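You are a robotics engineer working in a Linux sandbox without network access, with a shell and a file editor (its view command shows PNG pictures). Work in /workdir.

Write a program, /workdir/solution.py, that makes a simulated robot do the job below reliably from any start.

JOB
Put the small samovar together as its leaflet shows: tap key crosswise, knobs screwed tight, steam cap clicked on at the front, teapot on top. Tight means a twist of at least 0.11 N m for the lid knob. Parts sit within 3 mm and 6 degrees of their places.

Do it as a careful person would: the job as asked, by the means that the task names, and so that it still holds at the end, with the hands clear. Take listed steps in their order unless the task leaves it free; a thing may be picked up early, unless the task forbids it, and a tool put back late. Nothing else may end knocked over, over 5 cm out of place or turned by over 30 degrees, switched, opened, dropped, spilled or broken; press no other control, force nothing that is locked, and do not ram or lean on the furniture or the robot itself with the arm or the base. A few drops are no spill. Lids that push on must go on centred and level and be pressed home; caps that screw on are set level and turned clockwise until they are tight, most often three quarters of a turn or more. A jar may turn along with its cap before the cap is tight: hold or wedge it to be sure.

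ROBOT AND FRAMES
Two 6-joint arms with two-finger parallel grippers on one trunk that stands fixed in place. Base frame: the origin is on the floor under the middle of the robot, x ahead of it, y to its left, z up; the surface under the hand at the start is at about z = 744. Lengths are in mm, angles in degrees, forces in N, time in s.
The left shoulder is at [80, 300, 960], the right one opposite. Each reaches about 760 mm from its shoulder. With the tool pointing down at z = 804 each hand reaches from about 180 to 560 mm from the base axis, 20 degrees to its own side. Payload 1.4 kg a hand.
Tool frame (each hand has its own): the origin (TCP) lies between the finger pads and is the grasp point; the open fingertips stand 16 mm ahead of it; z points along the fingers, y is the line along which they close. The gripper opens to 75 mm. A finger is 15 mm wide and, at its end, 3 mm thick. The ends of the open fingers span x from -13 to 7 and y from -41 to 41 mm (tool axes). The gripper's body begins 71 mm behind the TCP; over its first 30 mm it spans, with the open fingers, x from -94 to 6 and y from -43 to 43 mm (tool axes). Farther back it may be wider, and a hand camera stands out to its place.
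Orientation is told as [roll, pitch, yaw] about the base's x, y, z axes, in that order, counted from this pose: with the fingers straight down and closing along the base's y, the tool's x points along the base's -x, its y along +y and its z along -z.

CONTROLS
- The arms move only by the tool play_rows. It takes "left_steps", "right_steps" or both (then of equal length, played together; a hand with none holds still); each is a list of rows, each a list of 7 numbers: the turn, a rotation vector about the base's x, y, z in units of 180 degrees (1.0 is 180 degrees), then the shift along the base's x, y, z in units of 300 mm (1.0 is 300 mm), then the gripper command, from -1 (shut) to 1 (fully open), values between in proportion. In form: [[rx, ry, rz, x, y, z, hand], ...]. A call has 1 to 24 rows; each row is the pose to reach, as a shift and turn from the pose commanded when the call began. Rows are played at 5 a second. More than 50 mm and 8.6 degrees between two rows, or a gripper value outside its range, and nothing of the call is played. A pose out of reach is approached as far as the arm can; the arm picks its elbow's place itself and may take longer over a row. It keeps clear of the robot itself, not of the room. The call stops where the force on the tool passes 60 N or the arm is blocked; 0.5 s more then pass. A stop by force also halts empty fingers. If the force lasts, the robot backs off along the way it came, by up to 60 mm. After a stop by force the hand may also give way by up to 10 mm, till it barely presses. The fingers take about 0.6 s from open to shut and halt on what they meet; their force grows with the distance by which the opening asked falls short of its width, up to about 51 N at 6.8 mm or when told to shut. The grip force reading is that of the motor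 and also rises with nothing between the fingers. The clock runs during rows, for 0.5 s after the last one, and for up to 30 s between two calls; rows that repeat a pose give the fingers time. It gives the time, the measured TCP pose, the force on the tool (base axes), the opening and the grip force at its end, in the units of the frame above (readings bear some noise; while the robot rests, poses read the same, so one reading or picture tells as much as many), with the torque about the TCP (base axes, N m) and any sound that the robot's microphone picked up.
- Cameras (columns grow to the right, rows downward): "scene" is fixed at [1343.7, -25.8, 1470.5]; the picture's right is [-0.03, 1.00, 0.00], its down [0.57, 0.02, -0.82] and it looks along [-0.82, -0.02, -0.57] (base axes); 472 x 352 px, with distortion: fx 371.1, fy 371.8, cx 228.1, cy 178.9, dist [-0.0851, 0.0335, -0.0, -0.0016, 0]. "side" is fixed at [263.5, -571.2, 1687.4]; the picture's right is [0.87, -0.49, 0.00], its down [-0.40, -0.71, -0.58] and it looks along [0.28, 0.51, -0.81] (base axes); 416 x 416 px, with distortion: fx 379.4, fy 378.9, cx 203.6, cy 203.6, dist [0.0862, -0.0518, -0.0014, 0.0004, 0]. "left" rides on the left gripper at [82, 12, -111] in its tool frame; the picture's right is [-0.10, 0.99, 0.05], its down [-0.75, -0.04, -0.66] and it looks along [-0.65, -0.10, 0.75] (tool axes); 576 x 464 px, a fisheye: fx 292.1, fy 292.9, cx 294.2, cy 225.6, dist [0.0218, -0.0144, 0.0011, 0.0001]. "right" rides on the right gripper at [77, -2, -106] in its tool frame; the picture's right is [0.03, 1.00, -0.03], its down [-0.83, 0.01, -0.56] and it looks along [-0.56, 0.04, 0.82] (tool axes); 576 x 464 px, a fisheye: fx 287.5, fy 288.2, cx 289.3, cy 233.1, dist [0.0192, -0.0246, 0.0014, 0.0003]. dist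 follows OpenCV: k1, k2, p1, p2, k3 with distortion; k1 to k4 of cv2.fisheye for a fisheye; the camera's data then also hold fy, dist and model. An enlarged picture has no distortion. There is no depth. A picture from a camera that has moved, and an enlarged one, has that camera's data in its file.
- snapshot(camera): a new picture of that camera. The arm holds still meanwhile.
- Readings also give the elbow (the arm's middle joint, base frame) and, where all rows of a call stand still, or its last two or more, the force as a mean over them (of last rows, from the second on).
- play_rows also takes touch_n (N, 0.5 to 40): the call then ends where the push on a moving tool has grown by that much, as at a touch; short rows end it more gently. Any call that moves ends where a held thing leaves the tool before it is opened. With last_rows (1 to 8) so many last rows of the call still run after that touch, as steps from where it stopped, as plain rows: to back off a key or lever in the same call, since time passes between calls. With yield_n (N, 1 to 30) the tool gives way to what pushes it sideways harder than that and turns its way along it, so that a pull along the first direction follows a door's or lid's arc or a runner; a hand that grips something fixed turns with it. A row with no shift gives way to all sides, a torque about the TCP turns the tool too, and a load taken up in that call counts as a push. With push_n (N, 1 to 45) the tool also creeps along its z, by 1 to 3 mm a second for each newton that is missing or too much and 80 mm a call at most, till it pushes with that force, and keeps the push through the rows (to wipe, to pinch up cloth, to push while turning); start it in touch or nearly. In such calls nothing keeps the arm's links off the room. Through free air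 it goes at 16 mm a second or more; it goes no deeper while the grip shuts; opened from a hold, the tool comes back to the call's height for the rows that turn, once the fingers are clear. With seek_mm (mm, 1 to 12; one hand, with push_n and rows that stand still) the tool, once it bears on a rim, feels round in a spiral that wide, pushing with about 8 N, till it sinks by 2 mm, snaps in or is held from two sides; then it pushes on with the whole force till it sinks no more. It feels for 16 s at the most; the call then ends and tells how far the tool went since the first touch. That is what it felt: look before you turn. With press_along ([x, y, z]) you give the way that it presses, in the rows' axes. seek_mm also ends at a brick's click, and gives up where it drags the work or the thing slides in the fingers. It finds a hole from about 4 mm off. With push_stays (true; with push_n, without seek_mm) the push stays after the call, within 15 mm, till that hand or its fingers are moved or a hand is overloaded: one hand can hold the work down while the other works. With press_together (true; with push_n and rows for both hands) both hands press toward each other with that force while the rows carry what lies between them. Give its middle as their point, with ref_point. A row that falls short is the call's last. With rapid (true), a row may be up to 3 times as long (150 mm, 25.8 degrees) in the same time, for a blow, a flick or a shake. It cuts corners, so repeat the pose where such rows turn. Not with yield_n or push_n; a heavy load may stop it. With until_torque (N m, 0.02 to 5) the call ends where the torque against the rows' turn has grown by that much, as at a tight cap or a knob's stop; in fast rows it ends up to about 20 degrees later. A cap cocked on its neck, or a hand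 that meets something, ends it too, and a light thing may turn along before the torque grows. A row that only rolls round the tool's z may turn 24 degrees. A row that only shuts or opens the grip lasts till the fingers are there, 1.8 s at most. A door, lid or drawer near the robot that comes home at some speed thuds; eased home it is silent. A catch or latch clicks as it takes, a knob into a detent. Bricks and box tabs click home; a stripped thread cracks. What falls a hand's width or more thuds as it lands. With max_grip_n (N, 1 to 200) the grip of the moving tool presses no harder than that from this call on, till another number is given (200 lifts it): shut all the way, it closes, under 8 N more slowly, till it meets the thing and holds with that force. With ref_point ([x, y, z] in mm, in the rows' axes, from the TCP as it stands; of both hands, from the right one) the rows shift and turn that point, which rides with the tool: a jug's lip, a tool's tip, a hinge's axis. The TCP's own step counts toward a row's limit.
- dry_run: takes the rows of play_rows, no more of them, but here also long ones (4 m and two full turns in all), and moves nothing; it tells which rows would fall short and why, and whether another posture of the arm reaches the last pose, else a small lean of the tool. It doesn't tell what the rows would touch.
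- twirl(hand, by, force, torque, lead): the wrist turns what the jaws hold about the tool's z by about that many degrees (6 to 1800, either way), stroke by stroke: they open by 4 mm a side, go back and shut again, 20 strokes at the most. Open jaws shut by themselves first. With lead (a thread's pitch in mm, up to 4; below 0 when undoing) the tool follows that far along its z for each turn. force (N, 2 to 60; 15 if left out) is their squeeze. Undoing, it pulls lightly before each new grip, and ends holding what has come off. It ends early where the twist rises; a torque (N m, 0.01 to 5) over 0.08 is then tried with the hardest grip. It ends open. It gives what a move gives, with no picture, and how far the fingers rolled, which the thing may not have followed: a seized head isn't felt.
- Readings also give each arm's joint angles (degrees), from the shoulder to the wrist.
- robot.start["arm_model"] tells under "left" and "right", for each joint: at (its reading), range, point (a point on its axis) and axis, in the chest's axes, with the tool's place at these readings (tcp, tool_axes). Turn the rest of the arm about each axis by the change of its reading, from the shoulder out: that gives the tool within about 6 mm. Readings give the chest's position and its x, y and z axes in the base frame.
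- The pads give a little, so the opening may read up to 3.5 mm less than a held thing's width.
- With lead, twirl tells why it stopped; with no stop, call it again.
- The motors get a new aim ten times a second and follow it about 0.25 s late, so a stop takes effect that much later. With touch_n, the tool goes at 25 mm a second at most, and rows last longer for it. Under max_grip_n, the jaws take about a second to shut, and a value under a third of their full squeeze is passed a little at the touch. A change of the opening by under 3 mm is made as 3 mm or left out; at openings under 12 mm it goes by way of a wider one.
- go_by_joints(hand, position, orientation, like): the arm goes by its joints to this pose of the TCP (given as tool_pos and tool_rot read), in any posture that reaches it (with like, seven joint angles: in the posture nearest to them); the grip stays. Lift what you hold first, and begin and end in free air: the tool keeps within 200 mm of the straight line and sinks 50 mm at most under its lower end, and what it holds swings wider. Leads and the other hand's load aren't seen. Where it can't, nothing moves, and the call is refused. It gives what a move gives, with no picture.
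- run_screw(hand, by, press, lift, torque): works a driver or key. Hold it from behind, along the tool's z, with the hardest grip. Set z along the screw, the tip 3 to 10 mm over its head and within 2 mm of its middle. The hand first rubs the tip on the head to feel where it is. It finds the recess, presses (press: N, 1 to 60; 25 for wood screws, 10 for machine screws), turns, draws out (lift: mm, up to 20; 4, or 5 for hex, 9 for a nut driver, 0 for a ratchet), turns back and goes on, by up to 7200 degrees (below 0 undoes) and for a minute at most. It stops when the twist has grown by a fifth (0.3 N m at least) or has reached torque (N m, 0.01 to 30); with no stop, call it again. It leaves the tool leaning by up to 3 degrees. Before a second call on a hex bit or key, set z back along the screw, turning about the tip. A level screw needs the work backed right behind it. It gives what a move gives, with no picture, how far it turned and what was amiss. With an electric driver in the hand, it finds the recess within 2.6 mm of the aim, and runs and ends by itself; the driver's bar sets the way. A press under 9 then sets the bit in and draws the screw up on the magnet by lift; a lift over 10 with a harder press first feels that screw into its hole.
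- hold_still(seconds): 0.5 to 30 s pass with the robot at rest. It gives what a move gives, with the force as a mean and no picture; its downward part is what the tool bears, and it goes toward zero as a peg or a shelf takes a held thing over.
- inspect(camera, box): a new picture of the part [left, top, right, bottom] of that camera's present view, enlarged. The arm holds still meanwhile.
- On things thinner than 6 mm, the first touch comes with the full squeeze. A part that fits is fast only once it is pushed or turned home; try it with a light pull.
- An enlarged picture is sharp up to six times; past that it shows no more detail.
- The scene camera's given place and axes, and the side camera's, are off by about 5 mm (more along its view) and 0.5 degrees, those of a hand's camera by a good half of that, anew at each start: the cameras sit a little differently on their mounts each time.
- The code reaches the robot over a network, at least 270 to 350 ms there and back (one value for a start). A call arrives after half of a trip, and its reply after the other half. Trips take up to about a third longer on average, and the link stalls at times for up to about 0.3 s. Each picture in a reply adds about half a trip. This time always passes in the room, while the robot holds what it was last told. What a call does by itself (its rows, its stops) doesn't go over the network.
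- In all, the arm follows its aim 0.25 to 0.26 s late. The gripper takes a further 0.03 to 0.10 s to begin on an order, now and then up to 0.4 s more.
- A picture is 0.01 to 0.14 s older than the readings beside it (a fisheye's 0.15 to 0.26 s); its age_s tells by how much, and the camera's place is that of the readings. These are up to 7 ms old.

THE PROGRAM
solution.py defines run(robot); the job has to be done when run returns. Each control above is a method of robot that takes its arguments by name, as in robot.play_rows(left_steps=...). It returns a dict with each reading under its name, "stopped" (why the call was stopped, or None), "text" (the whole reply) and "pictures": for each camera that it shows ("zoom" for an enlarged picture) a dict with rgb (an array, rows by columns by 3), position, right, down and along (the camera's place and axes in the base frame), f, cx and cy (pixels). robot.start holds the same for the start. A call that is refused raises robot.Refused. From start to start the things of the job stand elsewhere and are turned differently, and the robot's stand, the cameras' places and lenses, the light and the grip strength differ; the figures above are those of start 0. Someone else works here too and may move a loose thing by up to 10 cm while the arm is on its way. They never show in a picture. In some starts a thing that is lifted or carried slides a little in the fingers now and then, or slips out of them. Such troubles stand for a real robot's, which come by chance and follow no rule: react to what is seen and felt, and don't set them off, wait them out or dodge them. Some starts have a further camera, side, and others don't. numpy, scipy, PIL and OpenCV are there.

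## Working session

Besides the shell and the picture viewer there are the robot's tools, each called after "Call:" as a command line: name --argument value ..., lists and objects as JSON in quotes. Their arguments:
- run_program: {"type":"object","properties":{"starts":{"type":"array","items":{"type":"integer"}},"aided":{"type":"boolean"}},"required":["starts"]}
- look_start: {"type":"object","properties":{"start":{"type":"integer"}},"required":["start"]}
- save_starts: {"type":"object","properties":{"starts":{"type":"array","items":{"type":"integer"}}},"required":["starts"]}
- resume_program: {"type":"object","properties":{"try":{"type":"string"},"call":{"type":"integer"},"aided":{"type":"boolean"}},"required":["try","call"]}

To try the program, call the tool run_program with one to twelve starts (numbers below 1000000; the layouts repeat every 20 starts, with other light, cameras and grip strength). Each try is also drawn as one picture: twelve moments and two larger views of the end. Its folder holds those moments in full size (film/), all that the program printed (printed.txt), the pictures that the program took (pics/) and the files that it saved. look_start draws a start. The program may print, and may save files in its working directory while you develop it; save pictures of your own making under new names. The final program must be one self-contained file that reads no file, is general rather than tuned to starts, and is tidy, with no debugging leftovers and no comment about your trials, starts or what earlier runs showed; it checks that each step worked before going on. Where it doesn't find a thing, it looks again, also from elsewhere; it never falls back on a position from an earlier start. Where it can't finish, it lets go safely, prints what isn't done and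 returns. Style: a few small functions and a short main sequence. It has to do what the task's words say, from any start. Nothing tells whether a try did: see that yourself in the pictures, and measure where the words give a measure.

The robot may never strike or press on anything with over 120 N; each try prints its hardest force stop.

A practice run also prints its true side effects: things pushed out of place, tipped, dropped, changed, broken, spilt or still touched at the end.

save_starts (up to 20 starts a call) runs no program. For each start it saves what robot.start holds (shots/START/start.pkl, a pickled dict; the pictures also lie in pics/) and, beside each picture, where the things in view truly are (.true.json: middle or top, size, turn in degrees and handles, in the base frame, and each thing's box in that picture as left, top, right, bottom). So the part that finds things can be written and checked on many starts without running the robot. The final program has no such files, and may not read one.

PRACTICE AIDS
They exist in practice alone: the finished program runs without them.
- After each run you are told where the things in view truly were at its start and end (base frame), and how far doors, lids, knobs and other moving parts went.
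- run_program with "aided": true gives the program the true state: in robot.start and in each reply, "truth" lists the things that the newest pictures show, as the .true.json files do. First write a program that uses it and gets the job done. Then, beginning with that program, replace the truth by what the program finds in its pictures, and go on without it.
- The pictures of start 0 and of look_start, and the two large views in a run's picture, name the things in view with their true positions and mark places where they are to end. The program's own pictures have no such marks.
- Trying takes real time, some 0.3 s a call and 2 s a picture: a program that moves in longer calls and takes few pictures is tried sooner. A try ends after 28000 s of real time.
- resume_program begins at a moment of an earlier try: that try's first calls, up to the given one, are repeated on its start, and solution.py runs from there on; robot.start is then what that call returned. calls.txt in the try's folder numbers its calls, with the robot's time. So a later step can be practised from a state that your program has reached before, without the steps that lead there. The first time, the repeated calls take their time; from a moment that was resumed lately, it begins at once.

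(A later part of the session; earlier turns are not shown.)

Call:
run_program --starts '[156,157,158,159,160,161,162,163,164,166,173,174]' --aided true

```text
start 156: the program ran to its end; ended at 2145 s after 791 calls; force stops 0; side effects: none; picture: runs/066_start156/film.png
truly, at the start (base frame, mm): small samovar middle [432.0, -53.0, 847.0], turned -128.0 degrees; tap key middle [467.0, 172.0, 785.0], turned -166.0 degrees; small samovar lid middle [594.0, 187.0, 772.0], turned 47.0 degrees; samovar crown middle [507.0, -262.0, 775.0], turned -54.0 degrees; spotted teapot middle [367.0, -323.0, 786.0], turned 53.0 degrees; spotted teapot lid middle [288.0, -355.0, 771.0], turned 72.0 degrees; lid knob middle [468.0, 291.0, 774.0], turned 176.0 degrees; lid knob middle [450.0, 227.0, 774.0], turned 172.0 degrees; steam cap middle [326.0, -252.0, 766.0], turned -21.0 degrees; teapot board middle [408.0, -313.0, 753.0], turned -100.0 degrees; samovar lid board middle [534.0, 209.0, 762.0], turned -106.0 degrees; samovar leaflet middle [698.0, -352.0, 880.0], turned -109.0 degrees; orange t-shirt middle [387.0, -591.0, 779.0], its own corners (two of the hem, then the upper outer ends) [[371.0, -669.0, 749.0], [381.0, -597.0, 749.0], [494.0, -568.0, 748.0], [299.0, -625.0, 748.0]], the middle of its top edge [430.0, -516.0, 752.0], 21% lying open
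truly, at the end (base frame, mm): small samovar middle [432.0, -53.0, 847.0], turned -128.0 degrees; tap key middle [378.0, -10.0, 842.0], turned -128.0 degrees; small samovar lid middle [457.0, -72.0, 908.0], turned -128.0 degrees; samovar crown middle [457.0, -73.0, 943.0], turned -29.0 degrees; spotted teapot middle [457.0, -74.0, 985.0], turned -128.0 degrees; spotted teapot lid middle [458.0, -73.0, 1023.0], turned 170.0 degrees; lid knob middle [490.0, -30.0, 924.0], turned 139.0 degrees; lid knob middle [425.0, -113.0, 924.0], turned 139.0 degrees; steam cap middle [419.0, -42.0, 916.0], turned -4.0 degrees; orange t-shirt middle [387.0, -591.0, 779.0], its own corners (two of the hem, then the upper outer ends) [[371.0, -669.0, 749.0], [381.0, -597.0, 749.0], [494.0, -568.0, 748.0], [299.0, -625.0, 748.0]], the middle of its top edge [430.0, -516.0, 752.0], 21% lying open
The samovar is put together.

start 157: the program ran to its end; ended at 2188 s after 822 calls; force stops 0; side effects: none; picture: runs/066_start157/film.png
truly, at the start (base frame, mm): small samovar middle [418.0, -42.0, 846.0], turned -63.0 degrees; tap key middle [301.0, 107.0, 784.0], turned 135.0 degrees; small samovar lid middle [431.0, 268.0, 771.0], turned 40.0 degrees; samovar crown middle [495.0, -245.0, 774.0], turned -82.0 degrees; spotted teapot middle [362.0, -300.0, 785.0], turned 48.0 degrees; spotted teapot lid middle [279.0, -314.0, 770.0], turned 65.0 degrees; lid knob middle [259.0, 257.0, 773.0], turned 78.0 degrees; lid knob middle [282.0, 183.0, 773.0], turned 63.0 degrees; steam cap middle [310.0, -226.0, 765.0], turned -171.0 degrees; teapot board middle [395.0, -269.0, 752.0], turned -83.0 degrees; samovar lid board middle [362.0, 222.0, 761.0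], turned -68.0 degrees; orange t-shirt middle [495.0, -543.0, 778.0], its own corners (two of the hem, then the upper outer ends) [[512.0, -621.0, 748.0], [493.0, -551.0, 748.0], [586.0, -480.0, 747.0], [427.0, -609.0, 747.0]], the middle of its top edge [505.0, -457.0, 751.0], 21% lying open; samovar leaflet middle [731.0, -183.0, 879.0], turned -77.0 degrees
truly, at the end (base frame, mm): small samovar middle [376.0, -115.0, 846.0], turned -49.0 degrees; tap key middle [323.0, -161.0, 841.0], turned 132.0 degrees; small samovar lid middle [399.0, -94.0, 907.0], turned -51.0 degrees; samovar crown middle [399.0, -94.0, 942.0], turned -68.0 degrees; spotted teapot middle [399.0, -93.0, 984.0], turned -51.0 degrees; spotted teapot lid middle [399.0, -93.0, 1022.0], turned 169.0 degrees; lid knob middle [433.0, -135.0, 923.0], turned 34.0 degrees; lid knob middle [366.0, -53.0, 923.0], turned 30.0 degrees; steam cap middle [362.0, -124.0, 915.0], turned -97.0 degrees; orange t-shirt middle [495.0, -543.0, 778.0], its own corners (two of the hem, then the upper outer ends) [[512.0, -621.0, 748.0], [493.0, -551.0, 748.0], [586.0, -480.0, 747.0], [427.0, -609.0, 747.0]], the middle of its top edge [505.0, -457.0, 751.0], 21% lying open
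tap key: the samovar is not where it was
lid knob 2: no grasp of the lid is in reach
The samovar is put together.

start 158: the program ran to its end; ended at 1926 s after 716 calls; force stops 0; side effects: none; picture: runs/066_start158/film.png
truly, at the start (base frame, mm): small samovar middle [393.0, -68.0, 846.0], turned -113.0 degrees; tap key middle [275.0, 116.0, 785.0], turned -54.0 degrees; small samovar lid middle [454.0, 223.0, 771.0], turned -164.0 degrees; samovar crown middle [418.0, -240.0, 774.0], turned 73.0 degrees; spotted teapot middle [327.0, -355.0, 785.0], turned 147.0 degrees; spotted teapot lid middle [447.0, -334.0, 770.0], turned -23.0 degrees; lid knob middle [253.0, 252.0, 773.0], turned 174.0 degrees; lid knob middle [273.0, 183.0, 773.0], turned 134.0 degrees; steam cap middle [268.0, -228.0, 765.0], turned 55.0 degrees; teapot board middle [358.0, -314.0, 752.0], turned -88.0 degrees; samovar lid board middle [353.0, 181.0, 761.0], turned -83.0 degrees; samovar leaflet middle [685.0, -302.0, 879.0], turned -81.0 degrees; orange t-shirt middle [411.0, -601.0, 778.0], its own corners (two of the hem, then the upper outer ends) [[414.0, -680.0, 748.0], [407.0, -607.0, 748.0], [511.0, -554.0, 747.0], [333.0, -653.0, 747.0]], the middle of its top edge [436.0, -518.0, 751.0], 21% lying open
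truly, at the end (base frame, mm): small samovar middle [393.0, -68.0, 846.0], turned -113.0 degrees; tap key middle [329.0, -40.0, 841.0], turned -114.0 degrees; small samovar lid middle [422.0, -80.0, 907.0], turned -113.0 degrees; samovar crown middle [422.0, -80.0, 942.0], turned 32.0 degrees; spotted teapot middle [422.0, -78.0, 984.0], turned -112.0 degrees; spotted teapot lid middle [421.0, -78.0, 1022.0], turned 16.0 degrees; lid knob middle [402.0, -129.0, 923.0], turned 135.0 degrees; lid knob middle [443.0, -31.0, 923.0], turned 96.0 degrees; steam cap middle [378.0, -61.0, 915.0], turned 5.0 degrees; orange t-shirt middle [411.0, -601.0, 778.0], its own corners (two of the hem, then the upper outer ends) [[414.0, -680.0, 748.0], [407.0, -607.0, 748.0], [511.0, -554.0, 747.0], [333.0, -653.0, 747.0]], the middle of its top edge [436.0, -518.0, 751.0], 21% lying open
teapot lid: it is not to be seen from close by
The samovar is put together.

start 159: the program ran to its end; ended at 2102 s after 794 calls; force stops 0; side effects: none; picture: runs/066_start159/film.png
truly, at the start (base frame, mm): small samovar middle [531.0, -157.0, 844.0], turned -77.0 degrees; tap key middle [373.0, 69.0, 782.0], turned 83.0 degrees; small samovar lid middle [603.0, 79.0, 769.0], turned 56.0 degrees; samovar crown middle [585.0, -377.0, 772.0], turned 77.0 degrees; spotted teapot middle [463.0, -389.0, 783.0], turned 139.0 degrees; spotted teapot lid middle [573.0, -453.0, 768.0], turned -179.0 degrees; lid knob middle [426.0, 223.0, 765.0], turned 72.0 degrees; lid knob middle [434.0, 147.0, 771.0], turned -50.0 degrees; steam cap middle [402.0, -281.0, 763.0], turned -100.0 degrees; samovar lid board middle [513.0, 119.0, 759.0], turned -107.0 degrees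; teapot board middle [477.0, -386.0, 750.0], turned -104.0 degrees; orange t-shirt middle [507.0, -679.0, 776.0], its own corners (two of the hem, then the upper outer ends) [[504.0, -758.0, 746.0], [503.0, -686.0, 746.0], [610.0, -640.0, 745.0], [425.0, -725.0, 745.0]], the middle of its top edge [538.0, -598.0, 749.0], 21% lying open
truly, at the end (base frame, mm): small samovar middle [541.0, -156.0, 844.0], turned -69.0 degrees; tap key middle [476.0, -181.0, 839.0], turned 111.0 degrees; small samovar lid middle [570.0, -144.0, 905.0], turned -68.0 degrees; samovar crown middle [570.0, -145.0, 940.0], turned 123.0 degrees; spotted teapot middle [569.0, -146.0, 982.0], turned -68.0 degrees; spotted teapot lid middle [570.0, -145.0, 1020.0], turned -142.0 degrees; lid knob middle [550.0, -95.0, 921.0], turned 135.0 degrees; lid knob middle [590.0, -194.0, 921.0], turned -59.0 degrees; steam cap middle [525.0, -162.0, 913.0], turned -109.0 degrees; orange t-shirt middle [507.0, -679.0, 776.0], its own corners (two of the hem, then the upper outer ends) [[504.0, -758.0, 746.0], [503.0, -686.0, 746.0], [610.0, -640.0, 745.0], [425.0, -725.0, 745.0]], the middle of its top edge [538.0, -598.0, 749.0], 21% lying open
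The samovar is put together.

start 160: the program ran to its end; ended at 2626 s after 951 calls; force stops 0; side effects: none; picture: runs/066_start160/film.png
truly, at the start (base frame, mm): small samovar middle [527.0, -11.0, 843.0], turned -101.0 degrees; tap key middle [468.0, 226.0, 781.0], turned -64.0 degrees; small samovar lid middle [633.0, 226.0, 769.0], turned 46.0 degrees; samovar crown middle [596.0, -220.0, 772.0], turned 166.0 degrees; spotted teapot middle [445.0, -308.0, 783.0], turned 128.0 degrees; spotted teapot lid middle [536.0, -271.0, 768.0], turned 12.0 degrees; lid knob middle [537.0, 381.0, 764.0], turned 166.0 degrees; lid knob middle [503.0, 326.0, 764.0], turned 84.0 degrees; steam cap middle [367.0, -210.0, 762.0], turned 10.0 degrees; teapot board middle [466.0, -268.0, 750.0], turned -94.0 degrees; orange t-shirt middle [518.0, -563.0, 775.0], its own corners (two of the hem, then the upper outer ends) [[512.0, -642.0, 745.0], [514.0, -569.0, 745.0], [623.0, -529.0, 745.0], [434.0, -606.0, 745.0]], the middle of its top edge [553.0, -483.0, 749.0], 21% lying open
truly, at the end (base frame, mm): small samovar middle [512.0, -3.0, 843.0], turned -93.0 degrees; tap key middle [443.0, 0.0, 838.0], turned -96.0 degrees; small samovar lid middle [544.0, -5.0, 905.0], turned -92.0 degrees; samovar crown middle [543.0, -5.0, 940.0], turned -172.0 degrees; spotted teapot middle [541.0, -7.0, 982.0], turned -92.0 degrees; spotted teapot lid middle [542.0, -6.0, 1020.0], turned 45.0 degrees; lid knob middle [542.0, -58.0, 920.0], turned 97.0 degrees; lid knob middle [546.0, 48.0, 920.0], turned 169.0 degrees; steam cap middle [496.0, -3.0, 912.0], turned 30.0 degrees; orange t-shirt middle [518.0, -563.0, 775.0], its own corners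 (two of the hem, then the upper outer ends) [[512.0, -642.0, 745.0], [514.0, -569.0, 745.0], [623.0, -529.0, 745.0], [434.0, -606.0, 745.0]], the middle of its top edge [553.0, -483.0, 749.0], 21% lying open
lid knob 2: it is not to be seen from close by
steam cap: it has not clicked on
steam cap: it has slipped out of the fingers
The samovar is put together.

start 161: the program ran to its end; ended at 2579 s after 965 calls; force stops 0; side effects: none; picture: runs/066_start161/film.png
truly, at the start (base frame, mm): small samovar middle [479.0, 29.0, 839.0], turned 84.0 degrees; tap key middle [390.0, 168.0, 755.0], turned 15.0 degrees; small samovar lid middle [517.0, 345.0, 764.0], turned 98.0 degrees; samovar crown middle [589.0, -146.0, 767.0], turned -173.0 degrees; spotted teapot middle [533.0, -260.0, 778.0], turned -140.0 degrees; spotted teapot lid middle [429.0, -231.0, 763.0], turned 178.0 degrees; lid knob middle [295.0, 301.0, 759.0], turned 116.0 degrees; lid knob middle [315.0, 277.0, 759.0], turned 37.0 degrees; steam cap middle [443.0, -164.0, 757.0], turned -134.0 degrees; teapot board middle [539.0, -211.0, 745.0], turned -80.0 degrees; samovar lid board middle [405.0, 286.0, 754.0], turned -69.0 degrees; orange t-shirt middle [674.0, -487.0, 771.0], its own corners (two of the hem, then the upper outer ends) [[698.0, -563.0, 740.0], [672.0, -495.0, 740.0], [758.0, -415.0, 740.0], [613.0, -559.0, 740.0]], the middle of its top edge [675.0, -401.0, 744.0], 21% lying open
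truly, at the end (base frame, mm): small samovar middle [482.0, 27.0, 839.0], turned 83.0 degrees; tap key middle [551.0, 18.0, 834.0], turned -101.0 degrees; small samovar lid middle [450.0, 32.0, 900.0], turned 83.0 degrees; samovar crown middle [450.0, 31.0, 935.0], turned -155.0 degrees; spotted teapot middle [450.0, 33.0, 977.0], turned 83.0 degrees; spotted teapot lid middle [449.0, 34.0, 1015.0], turned -150.0 degrees; lid knob middle [456.0, 85.0, 916.0], turned 24.0 degrees; lid knob middle [443.0, -21.0, 916.0], turned 167.0 degrees; steam cap middle [498.0, 26.0, 908.0], turned -65.0 degrees
lid knob 1: the fingers have met something
lid knob 1: the fingers have met something
lid knob 1: the fingers have met something
steam cap: the left arm has stopped short: stopped in row 6 (left hand): the arm was blocked; the commanded pose is now the measured one
The samovar is put together.

start 162: the program ran to its end; ended at 2480 s after 923 calls; force stops 0; side effects: none; picture: runs/066_start162/film.png
truly, at the start (base frame, mm): small samovar middle [538.0, -183.0, 837.0], turned -94.0 degrees; tap key middle [432.0, 33.0, 776.0], turned -173.0 degrees; small samovar lid middle [601.0, 60.0, 762.0], turned 92.0 degrees; samovar crown middle [558.0, -480.0, 765.0], turned 6.0 degrees; spotted teapot middle [431.0, -441.0, 776.0], turned -127.0 degrees; spotted teapot lid middle [508.0, -549.0, 761.0], turned -64.0 degrees; lid knob middle [431.0, 145.0, 764.0], turned -124.0 degrees; lid knob middle [403.0, 108.0, 764.0], turned 156.0 degrees; steam cap middle [433.0, -336.0, 756.0], turned -106.0 degrees; teapot board middle [473.0, -452.0, 743.0], turned -129.0 degrees; samovar lid board middle [524.0, 75.0, 752.0], turned -99.0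 degrees
truly, at the end (base frame, mm): small samovar middle [530.0, -188.0, 837.0], turned -88.0 degrees; tap key middle [460.0, -190.0, 832.0], turned 92.0 degrees; small samovar lid middle [561.0, -187.0, 899.0], turned -86.0 degrees; samovar crown middle [562.0, -187.0, 934.0], turned 73.0 degrees; spotted teapot middle [562.0, -188.0, 975.0], turned -86.0 degrees; spotted teapot lid middle [562.0, -189.0, 1013.0], turned -20.0 degrees; lid knob middle [558.0, -134.0, 914.0], turned 177.0 degrees; lid knob middle [565.0, -239.0, 914.0], turned 158.0 degrees; steam cap middle [514.0, -190.0, 906.0], turned -84.0 degrees; orange t-shirt middle [470.0, -739.0, 769.0], its own corners (two of the hem, then the upper outer ends) [[464.0, -818.0, 739.0], [465.0, -746.0, 739.0], [574.0, -703.0, 739.0], [387.0, -783.0, 739.0]], the middle of its top edge [504.0, -659.0, 742.0], 21% lying open; teapot board middle [473.0, -452.0, 743.0], turned -129.0 degrees
teapot: it has slipped out of the fingers
The samovar is put together.

start 163: the program ran to its end; ended at 3456 s after 1043 calls; force stops 0; side effects: sv vent on the floor; picture: runs/066_start163/film.png
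truly, at the start (base frame, mm): small samovar middle [460.0, 107.0, 837.0], turned -90.0 degrees; tap key middle [342.0, 247.0, 775.0], turned 42.0 degrees; small samovar lid middle [443.0, 376.0, 762.0], turned 47.0 degrees; samovar crown middle [597.0, -61.0, 765.0], turned -136.0 degrees; spotted teapot middle [470.0, -164.0, 776.0], turned -134.0 degrees; spotted teapot lid middle [567.0, -158.0, 761.0], turned -170.0 degrees; lid knob middle [254.0, 389.0, 758.0], turned -162.0 degrees; lid knob middle [323.0, 341.0, 764.0], turned -162.0 degrees; steam cap middle [387.0, -127.0, 756.0], turned -36.0 degrees; teapot board middle [490.0, -147.0, 743.0], turned -79.0 degrees; orange t-shirt middle [613.0, -417.0, 769.0], its own corners (two of the hem, then the upper outer ends) [[632.0, -494.0, 739.0], [610.0, -424.0, 739.0], [701.0, -351.0, 739.0], [547.0, -485.0, 739.0]], the middle of its top edge [620.0, -330.0, 742.0], 21% lying open; samovar lid board middle [395.0, 349.0, 752.0], turned -81.0 degrees
truly, at the end (base frame, mm): small samovar middle [462.0, 111.0, 837.0], turned -93.0 degrees; tap key middle [392.0, 116.0, 832.0], turned 86.0 degrees; small samovar lid middle [495.0, 110.0, 899.0], turned -52.0 degrees; samovar crown middle [597.0, -61.0, 765.0], turned -136.0 degrees; spotted teapot middle [470.0, -164.0, 776.0], turned -134.0 degrees; spotted teapot lid middle [567.0, -158.0, 761.0], turned -170.0 degrees; lid knob middle [528.0, 68.0, 914.0], turned -167.0 degrees; lid knob middle [462.0, 152.0, 914.0], turned -175.0 degrees; steam cap middle [624.0, -1285.0, 7.0], turned 101.0 degrees
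steam cap: the fingers have missed the steam cap
steam cap: the steam cap is not to be seen on its seat
steam cap: the steam cap is not to be seen on its seat
steam cap: no hand gets at it where it seems to be
steam cap: it is not where it was
steam cap: it is nowhere to be seen
steam cap: it is not where it was
steam cap: it is not where it was
steam cap: it is nowhere to be seen
steam cap: it is nowhere to be seen
Giving up it is nowhere to be seen
Not done: steam cap, crown, teapot, teapot lid

start 164: the program ran to its end; ended at 2037 s after 768 calls; force stops 0; side effects: none; picture: runs/066_start164/film.png
truly, at the start (base frame, mm): small samovar middle [412.0, -231.0, 832.0], turned -101.0 degrees; tap key middle [315.0, 17.0, 772.0], turned -110.0 degrees; small samovar lid middle [461.0, 8.0, 758.0], turned -74.0 degrees; samovar crown middle [395.0, -425.0, 761.0], turned -163.0 degrees; spotted teapot middle [237.0, -468.0, 772.0], turned -39.0 degrees; spotted teapot lid middle [337.0, -542.0, 757.0], turned -96.0 degrees; lid knob middle [341.0, 126.0, 753.0], turned -49.0 degrees; lid knob middle [308.0, 65.0, 753.0], turned 78.0 degrees; steam cap middle [193.0, -379.0, 751.0], turned -151.0 degrees; teapot board middle [272.0, -463.0, 739.0], turned -108.0 degrees; samovar lid board middle [412.0, 47.0, 748.0], turned -106.0 degrees
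truly, at the end (base frame, mm): small samovar middle [410.0, -173.0, 832.0], turned -101.0 degrees; tap key middle [342.0, -160.0, 828.0], turned -101.0 degrees; small samovar lid middle [441.0, -181.0, 894.0], turned -101.0 degrees; samovar crown middle [440.0, -181.0, 929.0], turned -125.0 degrees; spotted teapot middle [440.0, -182.0, 971.0], turned -101.0 degrees; spotted teapot lid middle [439.0, -182.0, 1009.0], turned -41.0 degrees; lid knob middle [451.0, -129.0, 910.0], turned 26.0 degrees; lid knob middle [431.0, -233.0, 910.0], turned -112.0 degrees; steam cap middle [394.0, -172.0, 902.0], turned -30.0 degrees; orange t-shirt middle [275.0, -757.0, 765.0], its own corners (two of the hem, then the upper outer ends) [[259.0, -835.0, 734.0], [269.0, -763.0, 734.0], [383.0, -735.0, 734.0], [186.0, -790.0, 734.0]], the middle of its top edge [318.0, -682.0, 738.0], 21% lying open; teapot board middle [273.0, -463.0, 739.0], turned -108.0 degrees
The samovar is put together.

start 166: the program ran to its end; ended at 2219 s after 812 calls; force stops 0; side effects: none; picture: runs/066_start166/film.png
truly, at the start (base frame, mm): small samovar middle [374.0, -15.0, 839.0], turned -76.0 degrees; tap key middle [267.0, 134.0, 768.0], turned -122.0 degrees; small samovar lid middle [431.0, 219.0, 764.0], turned -124.0 degrees; samovar crown middle [484.0, -321.0, 767.0], turned 33.0 degrees; spotted teapot middle [383.0, -265.0, 778.0], turned 28.0 degrees; spotted teapot lid middle [260.0, -286.0, 763.0], turned 178.0 degrees; lid knob middle [279.0, 307.0, 766.0], turned -146.0 degrees; lid knob middle [289.0, 241.0, 760.0], turned -81.0 degrees; steam cap middle [310.0, -227.0, 758.0], turned 56.0 degrees; samovar lid board middle [355.0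, 246.0, 754.0], turned -94.0 degrees; teapot board middle [392.0, -264.0, 745.0], turned -89.0 degrees
truly, at the end (base frame, mm): small samovar middle [381.0, -11.0, 839.0], turned -78.0 degrees; tap key middle [313.0, -25.0, 834.0], turned -78.0 degrees; small samovar lid middle [413.0, -4.0, 900.0], turned -78.0 degrees; samovar crown middle [414.0, -5.0, 935.0], turned 73.0 degrees; spotted teapot middle [415.0, -4.0, 977.0], turned -78.0 degrees; spotted teapot lid middle [414.0, -3.0, 1015.0], turned -157.0 degrees; lid knob middle [402.0, 48.0, 916.0], turned -125.0 degrees; lid knob middle [424.0, -56.0, 916.0], turned -170.0 degrees; steam cap middle [366.0, -14.0, 908.0], turned 41.0 degrees; orange t-shirt middle [465.0, -557.0, 771.0], its own corners (two of the hem, then the upper outer ends) [[474.0, -636.0, 741.0], [461.0, -564.0, 740.0], [560.0, -502.0, 740.0], [391.0, -616.0, 740.0]], the middle of its top edge [482.0, -472.0, 744.0], 21% lying open
teapot lid: the left arm does not reach its aim
The samovar is put together.

start 173: the program ran to its end; ended at 1958 s after 736 calls; force stops 0; side effects: none; picture: runs/066_start173/film.png
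truly, at the start (base frame, mm): small samovar middle [402.0, 95.0, 843.0], turned -97.0 degrees; tap key middle [300.0, 275.0, 781.0], turned 84.0 degrees; small samovar lid middle [496.0, 378.0, 768.0], turned 166.0 degrees; samovar crown middle [496.0, -115.0, 771.0], turned 99.0 degrees; spotted teapot middle [427.0, -165.0, 782.0], turned 143.0 degrees; spotted teapot lid middle [525.0, -187.0, 767.0], turned -113.0 degrees; lid knob middle [288.0, 442.0, 764.0], turned -171.0 degrees; lid knob middle [294.0, 359.0, 764.0], turned -154.0 degrees; steam cap middle [343.0, -96.0, 762.0], turned 175.0 degrees; teapot board middle [436.0, -153.0, 749.0], turned -82.0 degrees; orange t-shirt middle [522.0, -428.0, 775.0], its own corners (two of the hem, then the upper outer ends) [[535.0, -506.0, 745.0], [519.0, -435.0, 745.0], [615.0, -368.0, 744.0], [452.0, -491.0, 744.0]], the middle of its top edge [536.0, -342.0, 748.0], 21% lying open; samovar lid board middle [374.0, 373.0, 758.0], turned -79.0 degrees; samovar leaflet middle [755.0, -75.0, 876.0], turned -78.0 degrees
truly, at the end (base frame, mm): small samovar middle [403.0, 95.0, 843.0], turned -98.0 degrees; tap key middle [334.0, 105.0, 838.0], turned 82.0 degrees; small samovar lid middle [434.0, 91.0, 904.0], turned -97.0 degrees; samovar crown middle [434.0, 89.0, 939.0], turned 92.0 degrees; spotted teapot middle [434.0, 89.0, 981.0], turned -98.0 degrees; spotted teapot lid middle [433.0, 90.0, 1019.0], turned -77.0 degrees; lid knob middle [427.0, 38.0, 920.0], turned -131.0 degrees; lid knob middle [441.0, 143.0, 920.0], turned 60.0 degrees; steam cap middle [386.0, 97.0, 912.0], turned -133.0 degrees; samovar lid board middle [425.0, 388.0, 758.0], turned -77.0 degrees; orange t-shirt middle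 [522.0, -428.0, 775.0], its own corners (two of the hem, then the upper outer ends) [[535.0, -506.0, 745.0], [519.0, -435.0, 745.0], [615.0, -368.0, 744.0], [452.0, -491.0, 744.0]], the middle of its top edge [536.0, -342.0, 748.0], 21% lying open
lid knob 1: it is not to be seen from close by
lid knob 2: the fingers have met something
lid knob 2: the fingers have met something
lid knob 2: the fingers have met something
The samovar is put together.

start 174: the program ran to its end; ended at 2002 s after 758 calls; force stops 0; side effects: none; picture: runs/066_start174/film.png
truly, at the start (base frame, mm): small samovar middle [388.0, -85.0, 835.0], turned -98.0 degrees; tap key middle [297.0, 127.0, 774.0], turned 140.0 degrees; small samovar lid middle [453.0, 208.0, 761.0], turned -144.0 degrees; samovar crown middle [494.0, -296.0, 764.0], turned 6.0 degrees; spotted teapot middle [377.0, -339.0, 775.0], turned 174.0 degrees; spotted teapot lid middle [490.0, -439.0, 760.0], turned -6.0 degrees; lid knob middle [287.0, 247.0, 762.0], turned -36.0 degrees; lid knob middle [295.0, 173.0, 762.0], turned -72.0 degrees; steam cap middle [279.0, -309.0, 754.0], turned 153.0 degrees; teapot board middle [373.0, -370.0, 742.0], turned -85.0 degrees; samovar lid board middle [376.0, 189.0, 751.0], turned -85.0 degrees
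truly, at the end (base frame, mm): small samovar middle [388.0, -83.0, 835.0], turned -100.0 degrees; tap key middle [320.0, -70.0, 830.0], turned 80.0 degrees; small samovar lid middle [420.0, -89.0, 897.0], turned -99.0 degrees; samovar crown middle [419.0, -89.0, 932.0], turned 38.0 degrees; spotted teapot middle [420.0, -91.0, 974.0], turned -99.0 degrees; spotted teapot lid middle [418.0, -91.0, 1012.0], turned 45.0 degrees; lid knob middle [412.0, -141.0, 912.0], turned -58.0 degrees; lid knob middle [427.0, -37.0, 912.0], turned -91.0 degrees; steam cap middle [372.0, -82.0, 904.0], turned -153.0 degrees; orange t-shirt middle [439.0, -641.0, 767.0], its own corners (two of the hem, then the upper outer ends) [[443.0, -720.0, 737.0], [435.0, -647.0, 737.0], [539.0, -593.0, 737.0], [362.0, -694.0, 737.0]], the middle of its top edge [463.0, -557.0, 741.0], 21% lying open; teapot board middle [373.0, -370.0, 742.0], turned -85.0 degrees
The samovar is put together.
```

```bash
cd /workdir; f=runs/066_start173/trace.txt; n=$(grep -n "fingers have met" $f | head -1 | cut -d: -f1); sed -n "$((n-14)),$((n))p" $f | cut -c1-200; echo; grep -A60 -m1 "PRINT lid knob 2: the fingers" $f >/dev/null; grep "plan lid knob 2\|False\|held lid knob 2\|lid board" $f | cut -c1-170; echo ======161;  f=runs/066_start161/trace.txt; grep -B9 "PRINT lid knob 1" $f | grep -v " play " | cut -c1-200; grep "plan lid knob 1" $f
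```

```text
280    play r 5 [3.0 1.0 18.3 0.6 -1.1 -0.5]  g64 -> open 64.1 F [-6.8 -4.6 -3.4] Mz 0.02
281    play r 24 [-6.6 -13.7 50.4 -0.3 1.0 0.2]  g64 -> open 64.1 F [0.7 1.0 0.3] Mz -0.02
281  === checkpoint lid knob 1 done
281  time 765.1 real 1422 cpu 49
281      plan_turn lid knob 2 left lean 55 w 22.6 cost 4.0 
281      plan lid knob 2 left lean 55 w 22.6 cost 3.7 
282      play r 21 [-173.5 -613.7 95.0 3.0 3.0 -146.5]  g64 -> open 64.1 F [-2.9 6.7 -5.7] Mz 0.04
283      play l 16 [-140.2 264.5 -163.4 75.4 36.2 -58.9]  g37 -> open 36.5 F [0.6 1.7 2.8] Mz -0.03
284      see l lid knob 2 0.70/510 off [2.1 -1.0 8.1] slack [0.1 1.2 -0.3 -0.8] err[-5.3 -0.3 7.9] yaw0 tilt91/90
285      play l 3 [-2.7 8.0 -43.6 1.3 -0.2 0.7]  g37 -> open 36.5 F [2.4 -1.0 -1.7] Mz -0.05
286      settle l x1 left [1.0 -0.6 0.2 0.9 0.4 0.5] sag [1.0 -0.5 2.0] 
287      see l lid knob 2 0.62/546 off [1.8 0.4 8.5] slack [0.1 1.2 -0.3 -0.8] err[-5.3 -0.3 7.9] yaw0 tilt91/90
288      play l 15 [0.5 -0.8 -2.3 -0.1 0.0 0.0]  g37 -> open 36.5 F [-0.6 -0.1 -0.6] Mz 0.01
291      settle l x3 left [-14.5 -2.3 -10.7 -0.9 5.0 0.1] sag [1.0 -0.5 2.0] False
291  PRINT lid knob 2: the fingers have met something

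 12    lid board err[-4.0 0.5 -0.6] yaw-0 tilt0/0
124    lid board err[-4.4 0.5 -0.6] yaw-0 tilt0/0
281      plan lid knob 2 left lean 55 w 22.6 cost 3.7 
291      settle l x3 left [-14.5 -2.3 -10.7 -0.9 5.0 0.1] sag [1.0 -0.5 2.0] False
303    lid board err[-5.8 -0.4 -0.6] yaw0 tilt0/0
307      plan lid knob 2 left lean 55 w 22.6 cost 4.0 
317      settle l x3 left [-9.4 -0.4 -8.6 0.0 4.3 -0.1] sag [1.0 -0.5 2.0] False
329    lid board err[-5.4 -0.5 -0.6] yaw-0 tilt0/0
333      plan lid knob 2 left lean 55 w 22.6 cost 6.8 
343      settle l x3 left [-10.1 -2.0 -8.4 0.1 4.3 0.3] sag [1.0 -0.5 2.0] False
355    lid board err[-5.5 0.2 -0.6] yaw0 tilt0/0
359      plan lid knob 2 left lean 55 w 22.6 cost 4.2 
372      held lid knob 2 0.53/484 hold [0.9 -0.1 10.7] axis [-81.8 -0.3 -57.5] to goal [-382.3 -226.1 -106.5 90.3 -11.9 0.0]
374      held lid knob 2 0.56/487 hold [0.8 -0.1 10.8] axis [-81.4 0.0 -58.1] to goal [-0.8 0.1 37.8 -0.2 -0.3 0.0]
378      held lid knob 2 0.55/487 hold [0.8 -0.1 10.8] axis [-81.5 -0.0 -58.0] to goal [0.6 -0.5 17.2 -0.1 -0.3 0.0]
======161
223      see r lid knob 1 0.63/513 off [12.0 0.7 2.0] slack [0.3 3.1 -1.0 1.8] err[-3.9 7.3 5.9] yaw0 tilt91/90
225      settle r x1 left [0.7 -0.3 -1.0 0.0 -0.1 -0.2] sag [-0.4 0.5 -0.2] 
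226      see r lid knob 1 0.57/546 off [12.5 0.3 2.1] slack [0.3 3.1 -1.0 1.8] err[-3.9 7.3 5.9] yaw0 tilt91/90
233      settle r x6 left [0.4 -1.8 -4.0 -0.3 -0.2 -0.4] sag [-0.4 0.5 -0.2] False
233  PRINT lid knob 1: the fingers have met something
--
250      plan lid knob 1 right lean 60 w 22.6 cost 8.7 
253      see r lid knob 1 0.65/501 off [11.0 1.0 2.6] slack [0.3 3.1 -1.0 1.8] err[-3.7 7.0 6.1] yaw0 tilt91/90
255      settle r x1 left [-0.5 0.4 -1.7 0.2 0.3 0.0] sag [-0.4 0.5 -0.2] 
256      see r lid knob 1 0.57/546 off [12.7 -0.2 2.4] slack [0.3 3.1 -1.0 1.8] err[-3.7 7.0 6.1] yaw0 tilt91/90
263      settle r x6 left [1.3 -1.1 -6.1 -0.6 -0.3 -0.1] sag [-0.4 0.5 -0.2] False
263  PRINT lid knob 1: the fingers have met something
--
283      see r lid knob 1 0.58/501 off [13.5 -0.9 2.6] slack [0.3 3.1 -1.0 1.8] err[-3.6 7.0 6.3] yaw0 tilt91/90
283      plan lid knob 1 right lean 55 w 22.6 cost 10.3 
285      see r lid knob 1 0.54/530 off [11.2 0.0 3.1] slack [0.3 3.1 -1.0 1.8] err[-3.6 7.0 6.3] yaw0 tilt92/90
287      settle r x1 left [0.7 0.5 1.2 0.2 -0.3 -0.0] sag [-0.4 0.5 -0.2] 
288      see r lid knob 1 0.52/529 off [13.4 -0.1 2.8] slack [0.3 3.1 -1.0 1.8] err[-3.6 7.0 6.3] yaw0 tilt92/90
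292      settle r x3 left [-0.5 -0.9 -10.6 -0.9 -0.5 -0.0] sag [-0.4 0.5 -0.2] False
292  PRINT lid knob 1: the fingers have met something
218      plan lid knob 1 right lean 60 w 22.6 cost 8.3 
250      plan lid knob 1 right lean 60 w 22.6 cost 8.7 
280      plan lid knob 1 right lean 65 w 22.6 cost 10.2 
283      plan lid knob 1 right lean 55 w 22.6 cost 10.3 
309      plan lid knob 1 left lean 70 w 22.6 cost 8.3 
```

```bash
cd /workdir; f=runs/066_start163/trace.txt; a=$(grep -n "checkpoint lid knob 2 done" $f | cut -d: -f1); n=$(grep -n "fingers have missed" $f | head -1 | cut -d: -f1); sed -n "$a,$((n+3))p" $f | cut -c1-210
```

```text
465  === checkpoint lid knob 2 done
465  time 1297.3 real 2628 cpu 58
465      plan_turn steam cap right lean 0 w 18.7 cost 0.9 
465      plan steam cap left lean 25 w 18.7 cost 1.3 
466      play r 21 [-246.7 -711.7 87.5 -1.4 31.3 -137.1]  g63 -> open 63.2 F [-1.5 4.7 -4.5] Mz -0.03
467      play l 13 [-93.8 -313.8 -109.7 4.1 9.0 -50.3]  g28 -> open 27.9 F [-6.1 8.9 -0.8] Mz 0.07
468      play l 1 [0.0 0.0 0.0 0.0 0.0 0.0]  g33 -> open 32.6 F [-0.1 1.5 0.7] Mz -0.01
469      see l steam cap 0.67/353 off [-12.3 1.2 -10.8] slack [-0.1 -0.5 -2.5 -2.3] err[-5.0 0.1 -6.4] yaw0 tilt0/0
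470      play l 3 [0.3 -11.6 -39.4 -0.4 -0.0 -0.1]  g33 -> open 32.6 F [-6.1 7.4 1.3] Mz -0.08
471      settle l x1 left [0.8 -0.9 0.8 -0.1 -0.0 -0.1] sag [-0.4 -0.3 -0.0] 
472      see l steam cap 0.66/600 off [-13.1 -1.0 -10.9] slack [-0.1 -0.3 -2.7 -2.4] err[-5.0 0.1 -6.4] yaw0 tilt0/0
473      play l 15 [1.4 0.9 -1.6 -0.4 -0.1 -0.1]  g33 -> open 32.6 F [0.1 -0.1 0.2] Mz -0.01
475      settle l x2 left [-0.1 -0.2 -0.0 -0.0 -0.1 -0.1] sag [-0.1 -0.7 1.0] 
476      play l 15 [-0.0 0.0 -4.0 0.0 0.0 -0.0]  g33 -> open 32.6 F [-1.5 3.3 -0.1] Mz -0.01
477      play l 1 [0.0 0.0 0.0 0.0 0.0 0.0] {'max_grip_n': 200.0} g0 -> open 17.7 F [-1.0 -0.3 -0.2] Mz 0.02
478      play l 5 [1.2 -0.4 34.0 -0.2 -0.2 0.1]  g0 -> open 17.7 F [-0.2 -0.6 -0.6] Mz -0.01
479      held steam cap 0.62/527 hold [-0.1 0.0 14.7] axis [-42.3 0.7 -90.6] to goal [232.5 -52.3 -122.6 -0.4 0.3 0.0]
480      play l 9 [54.9 228.8 156.0 0.6 0.1 24.1]  g0 -> open 17.7 F [5.5 -4.3 1.9] Mz 0.02
481      held steam cap 0.60/516 hold [-0.2 -0.1 15.0] axis [-42.7 0.8 -90.4] to goal [1.5 2.1 38.1 0.0 0.1 0.0]
483      see l lid 0.56/635 off [-13.8 -6.6 -7.5] slack [-0.1 -0.3 -2.7 -2.4] err[-7.8 0.3 -5.9] yaw1 tilt0/0
485      settle l x2 left [0.4 -0.3 0.6 -0.0 -0.0 -0.0] sag [-1.2 0.0 -0.4] 
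486      held steam cap 0.56/517 hold [-0.2 -0.1 15.0] axis [-42.6 0.4 -90.5] to goal [-0.4 -0.6 14.2 0.3 -0.1 0.0]
488      see l lid 0.52/511 off [-14.2 -5.6 -7.4] slack [-0.1 -0.3 -2.7 -2.4] err[-7.8 0.3 -5.9] yaw1 tilt0/0
492      settle l x4 left [0.0 0.1 0.0 0.1 0.2 0.0] sag [-0.0 -1.1 1.3] 
495      lower l x3 left [-0.3 0.2 -2.3 -0.0 0.1 -0.0] sag [-0.0 -1.1 1.3] 2.3
496      push [-1.2 0.6 -0.4 0.3] F [1.8 -1.2 2.5] Mz 0.03 444 106 907 y-11 t0 | 492 106 899 y-91 t0 | 460 107 837 y-90 t0
497      play l 3 [5.2 -2.4 8.2 -0.9 -1.9 0.3]  g0 -> open 17.7 F [0.4 0.5 -0.9] Mz -0.05
498      play l 1 [0.0 0.0 0.0 0.0 0.0 0.0]  g33 -> open 32.6 F [-0.1 0.4 -1.3] Mz -0.01
499      play l 5 [3.9 -0.9 20.6 -0.7 -1.0 -0.2]  g33 -> open 32.6 F [-5.1 2.4 -1.2] Mz 0.05
500      play l 24 [-14.9 5.2 49.0 0.7 0.9 0.2]  g33 -> open 32.6 F [-2.3 1.2 -1.1] Mz 0.01
500    === checkpoint steam cap seated
500      plan_hold samovar right lean 75 w 14.2 cost 11.6 
501      play l 15 [-180.5 516.9 75.5 -0.8 0.3 88.9]  g33 -> open 32.6 F [-3.3 -6.0 -5.5] Mz -0.08
502      play r 19 [211.5 646.8 -129.5 -27.1 -44.5 59.8]  g63 -> open 63.2 F [0.8 -0.7 3.5] Mz -0.02
503      play r 1 [0.0 0.0 0.0 0.0 0.0 0.0]  g28 -> open 28.2 F [-0.4 -1.5 0.2] Mz 0.00
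504      see r samovar 0.41/346 off [-1.1 -0.9 -10.1] slack [0.1 1.4 -0.8 -3.6] err[-6.3 -0.3 -0.1] yaw-1 tilt0/0
505      play r 3 [16.4 -3.1 -37.3 0.2 0.3 -0.2]  g28 -> open 28.2 F [-2.3 -2.9 1.6] Mz -0.02
506      settle r x1 left [1.5 -0.6 -0.3 -0.0 0.2 -0.1] sag [0.0 0.0 0.0] 
507      see r samovar 0.39/398 off [-2.1 -0.0 -10.5] slack [0.1 1.4 -0.8 -3.6] err[-6.3 -0.0 -0.2] yaw-1 tilt0/0
508      play r 15 [1.1 -0.5 -1.1 -0.1 -0.2 -0.5]  g28 -> open 28.2 F [-0.7 -0.4 0.3] Mz 0.05
510      settle r x2 left [-0.3 0.5 -0.2 -0.1 -0.1 0.1] sag [0.6 0.0 1.0] 
511      play r 1 [0.0 0.0 0.0 0.0 0.0 0.0] {'max_grip_n': 30.0} g0 -> open 15.0 F [0.4 0.1 -0.6] Mz 0.19
511    === checkpoint steam cap steadied
511    plan_press steam cap left lean 35 w 18.7 cost 7.7 
512    play l 22 [198.2 -492.0 -77.6 -1.9 -18.0 -154.5]  g33 -> open 32.6 F [-0.7 -0.4 -0.3] Mz 0.03
513    play l 1 [4.7 -11.6 -1.9 -0.3 -0.1 -3.6]  g33 -> open 32.6 F [-5.6 1.5 -2.7] Mz 0.04
514      see l lid 0.54/346 off [-10.6 -4.0 -6.3] slack [-0.1 -0.4 -2.7 -2.3] err[-6.8 0.2 -5.9] yaw1 tilt0/0
515      see l steam cap 0.70/555 off [-10.7 -4.0 -6.4] slack [-0.1 -0.4 -2.7 -2.3] err[-6.5 0.2 -4.7] yaw0 tilt0/0
515    MISFIT steam cap [0.2 0.8 2.1 0.0] true 444 107 907 y-11 t0 / 492 106 899 y-91 t0 / 460 107 837 y-90 t0
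516    play l 3 [-4.7 -9.1 -43.4 -0.1 0.2 -0.0]  g33 -> open 32.6 F [2.5 -0.2 0.6] Mz -0.01
517    settle l x1 left [-1.4 0.7 -1.9 0.1 0.3 -0.1] sag [-0.0 -1.1 1.3] 
518    see l steam cap 0.75/600 off [-11.6 -3.7 -6.2] slack [-0.1 -0.5 -2.7 -2.2] err[-6.5 0.2 -4.7] yaw0 tilt0/0
519    play l 15 [0.6 -0.8 -2.1 0.1 0.1 0.0]  g33 -> open 32.6 F [4.7 0.0 1.2] Mz -0.02
521    settle l x2 left [0.7 0.0 0.5 0.1 -0.2 0.2] sag [-0.6 -0.8 -0.8] 
522    play l 1 [0.0 0.0 0.0 0.0 0.0 0.0] {'max_grip_n': 200.0} g0 -> open 0.0 F [-0.2 0.3 -0.2] Mz -0.02
522  PRINT steam cap: the fingers have missed the steam cap
523    play l 2 [-0.1 -0.1 1.0 -0.1 0.0 -0.1]  g0 -> open 0.0 F [3.9 -1.1 1.5] Mz 0.07
524    play l 1 [0.0 0.0 0.0 0.0 0.0 0.0]  g33 -> open 33.0 F [-0.7 -0.2 0.0] Mz 0.01
525    play l 4 [9.1 4.2 15.4 -0.8 -1.1 -0.1]  g33 -> open 33.0 F [-1.7 -0.2 -0.8] Mz 0.00
```

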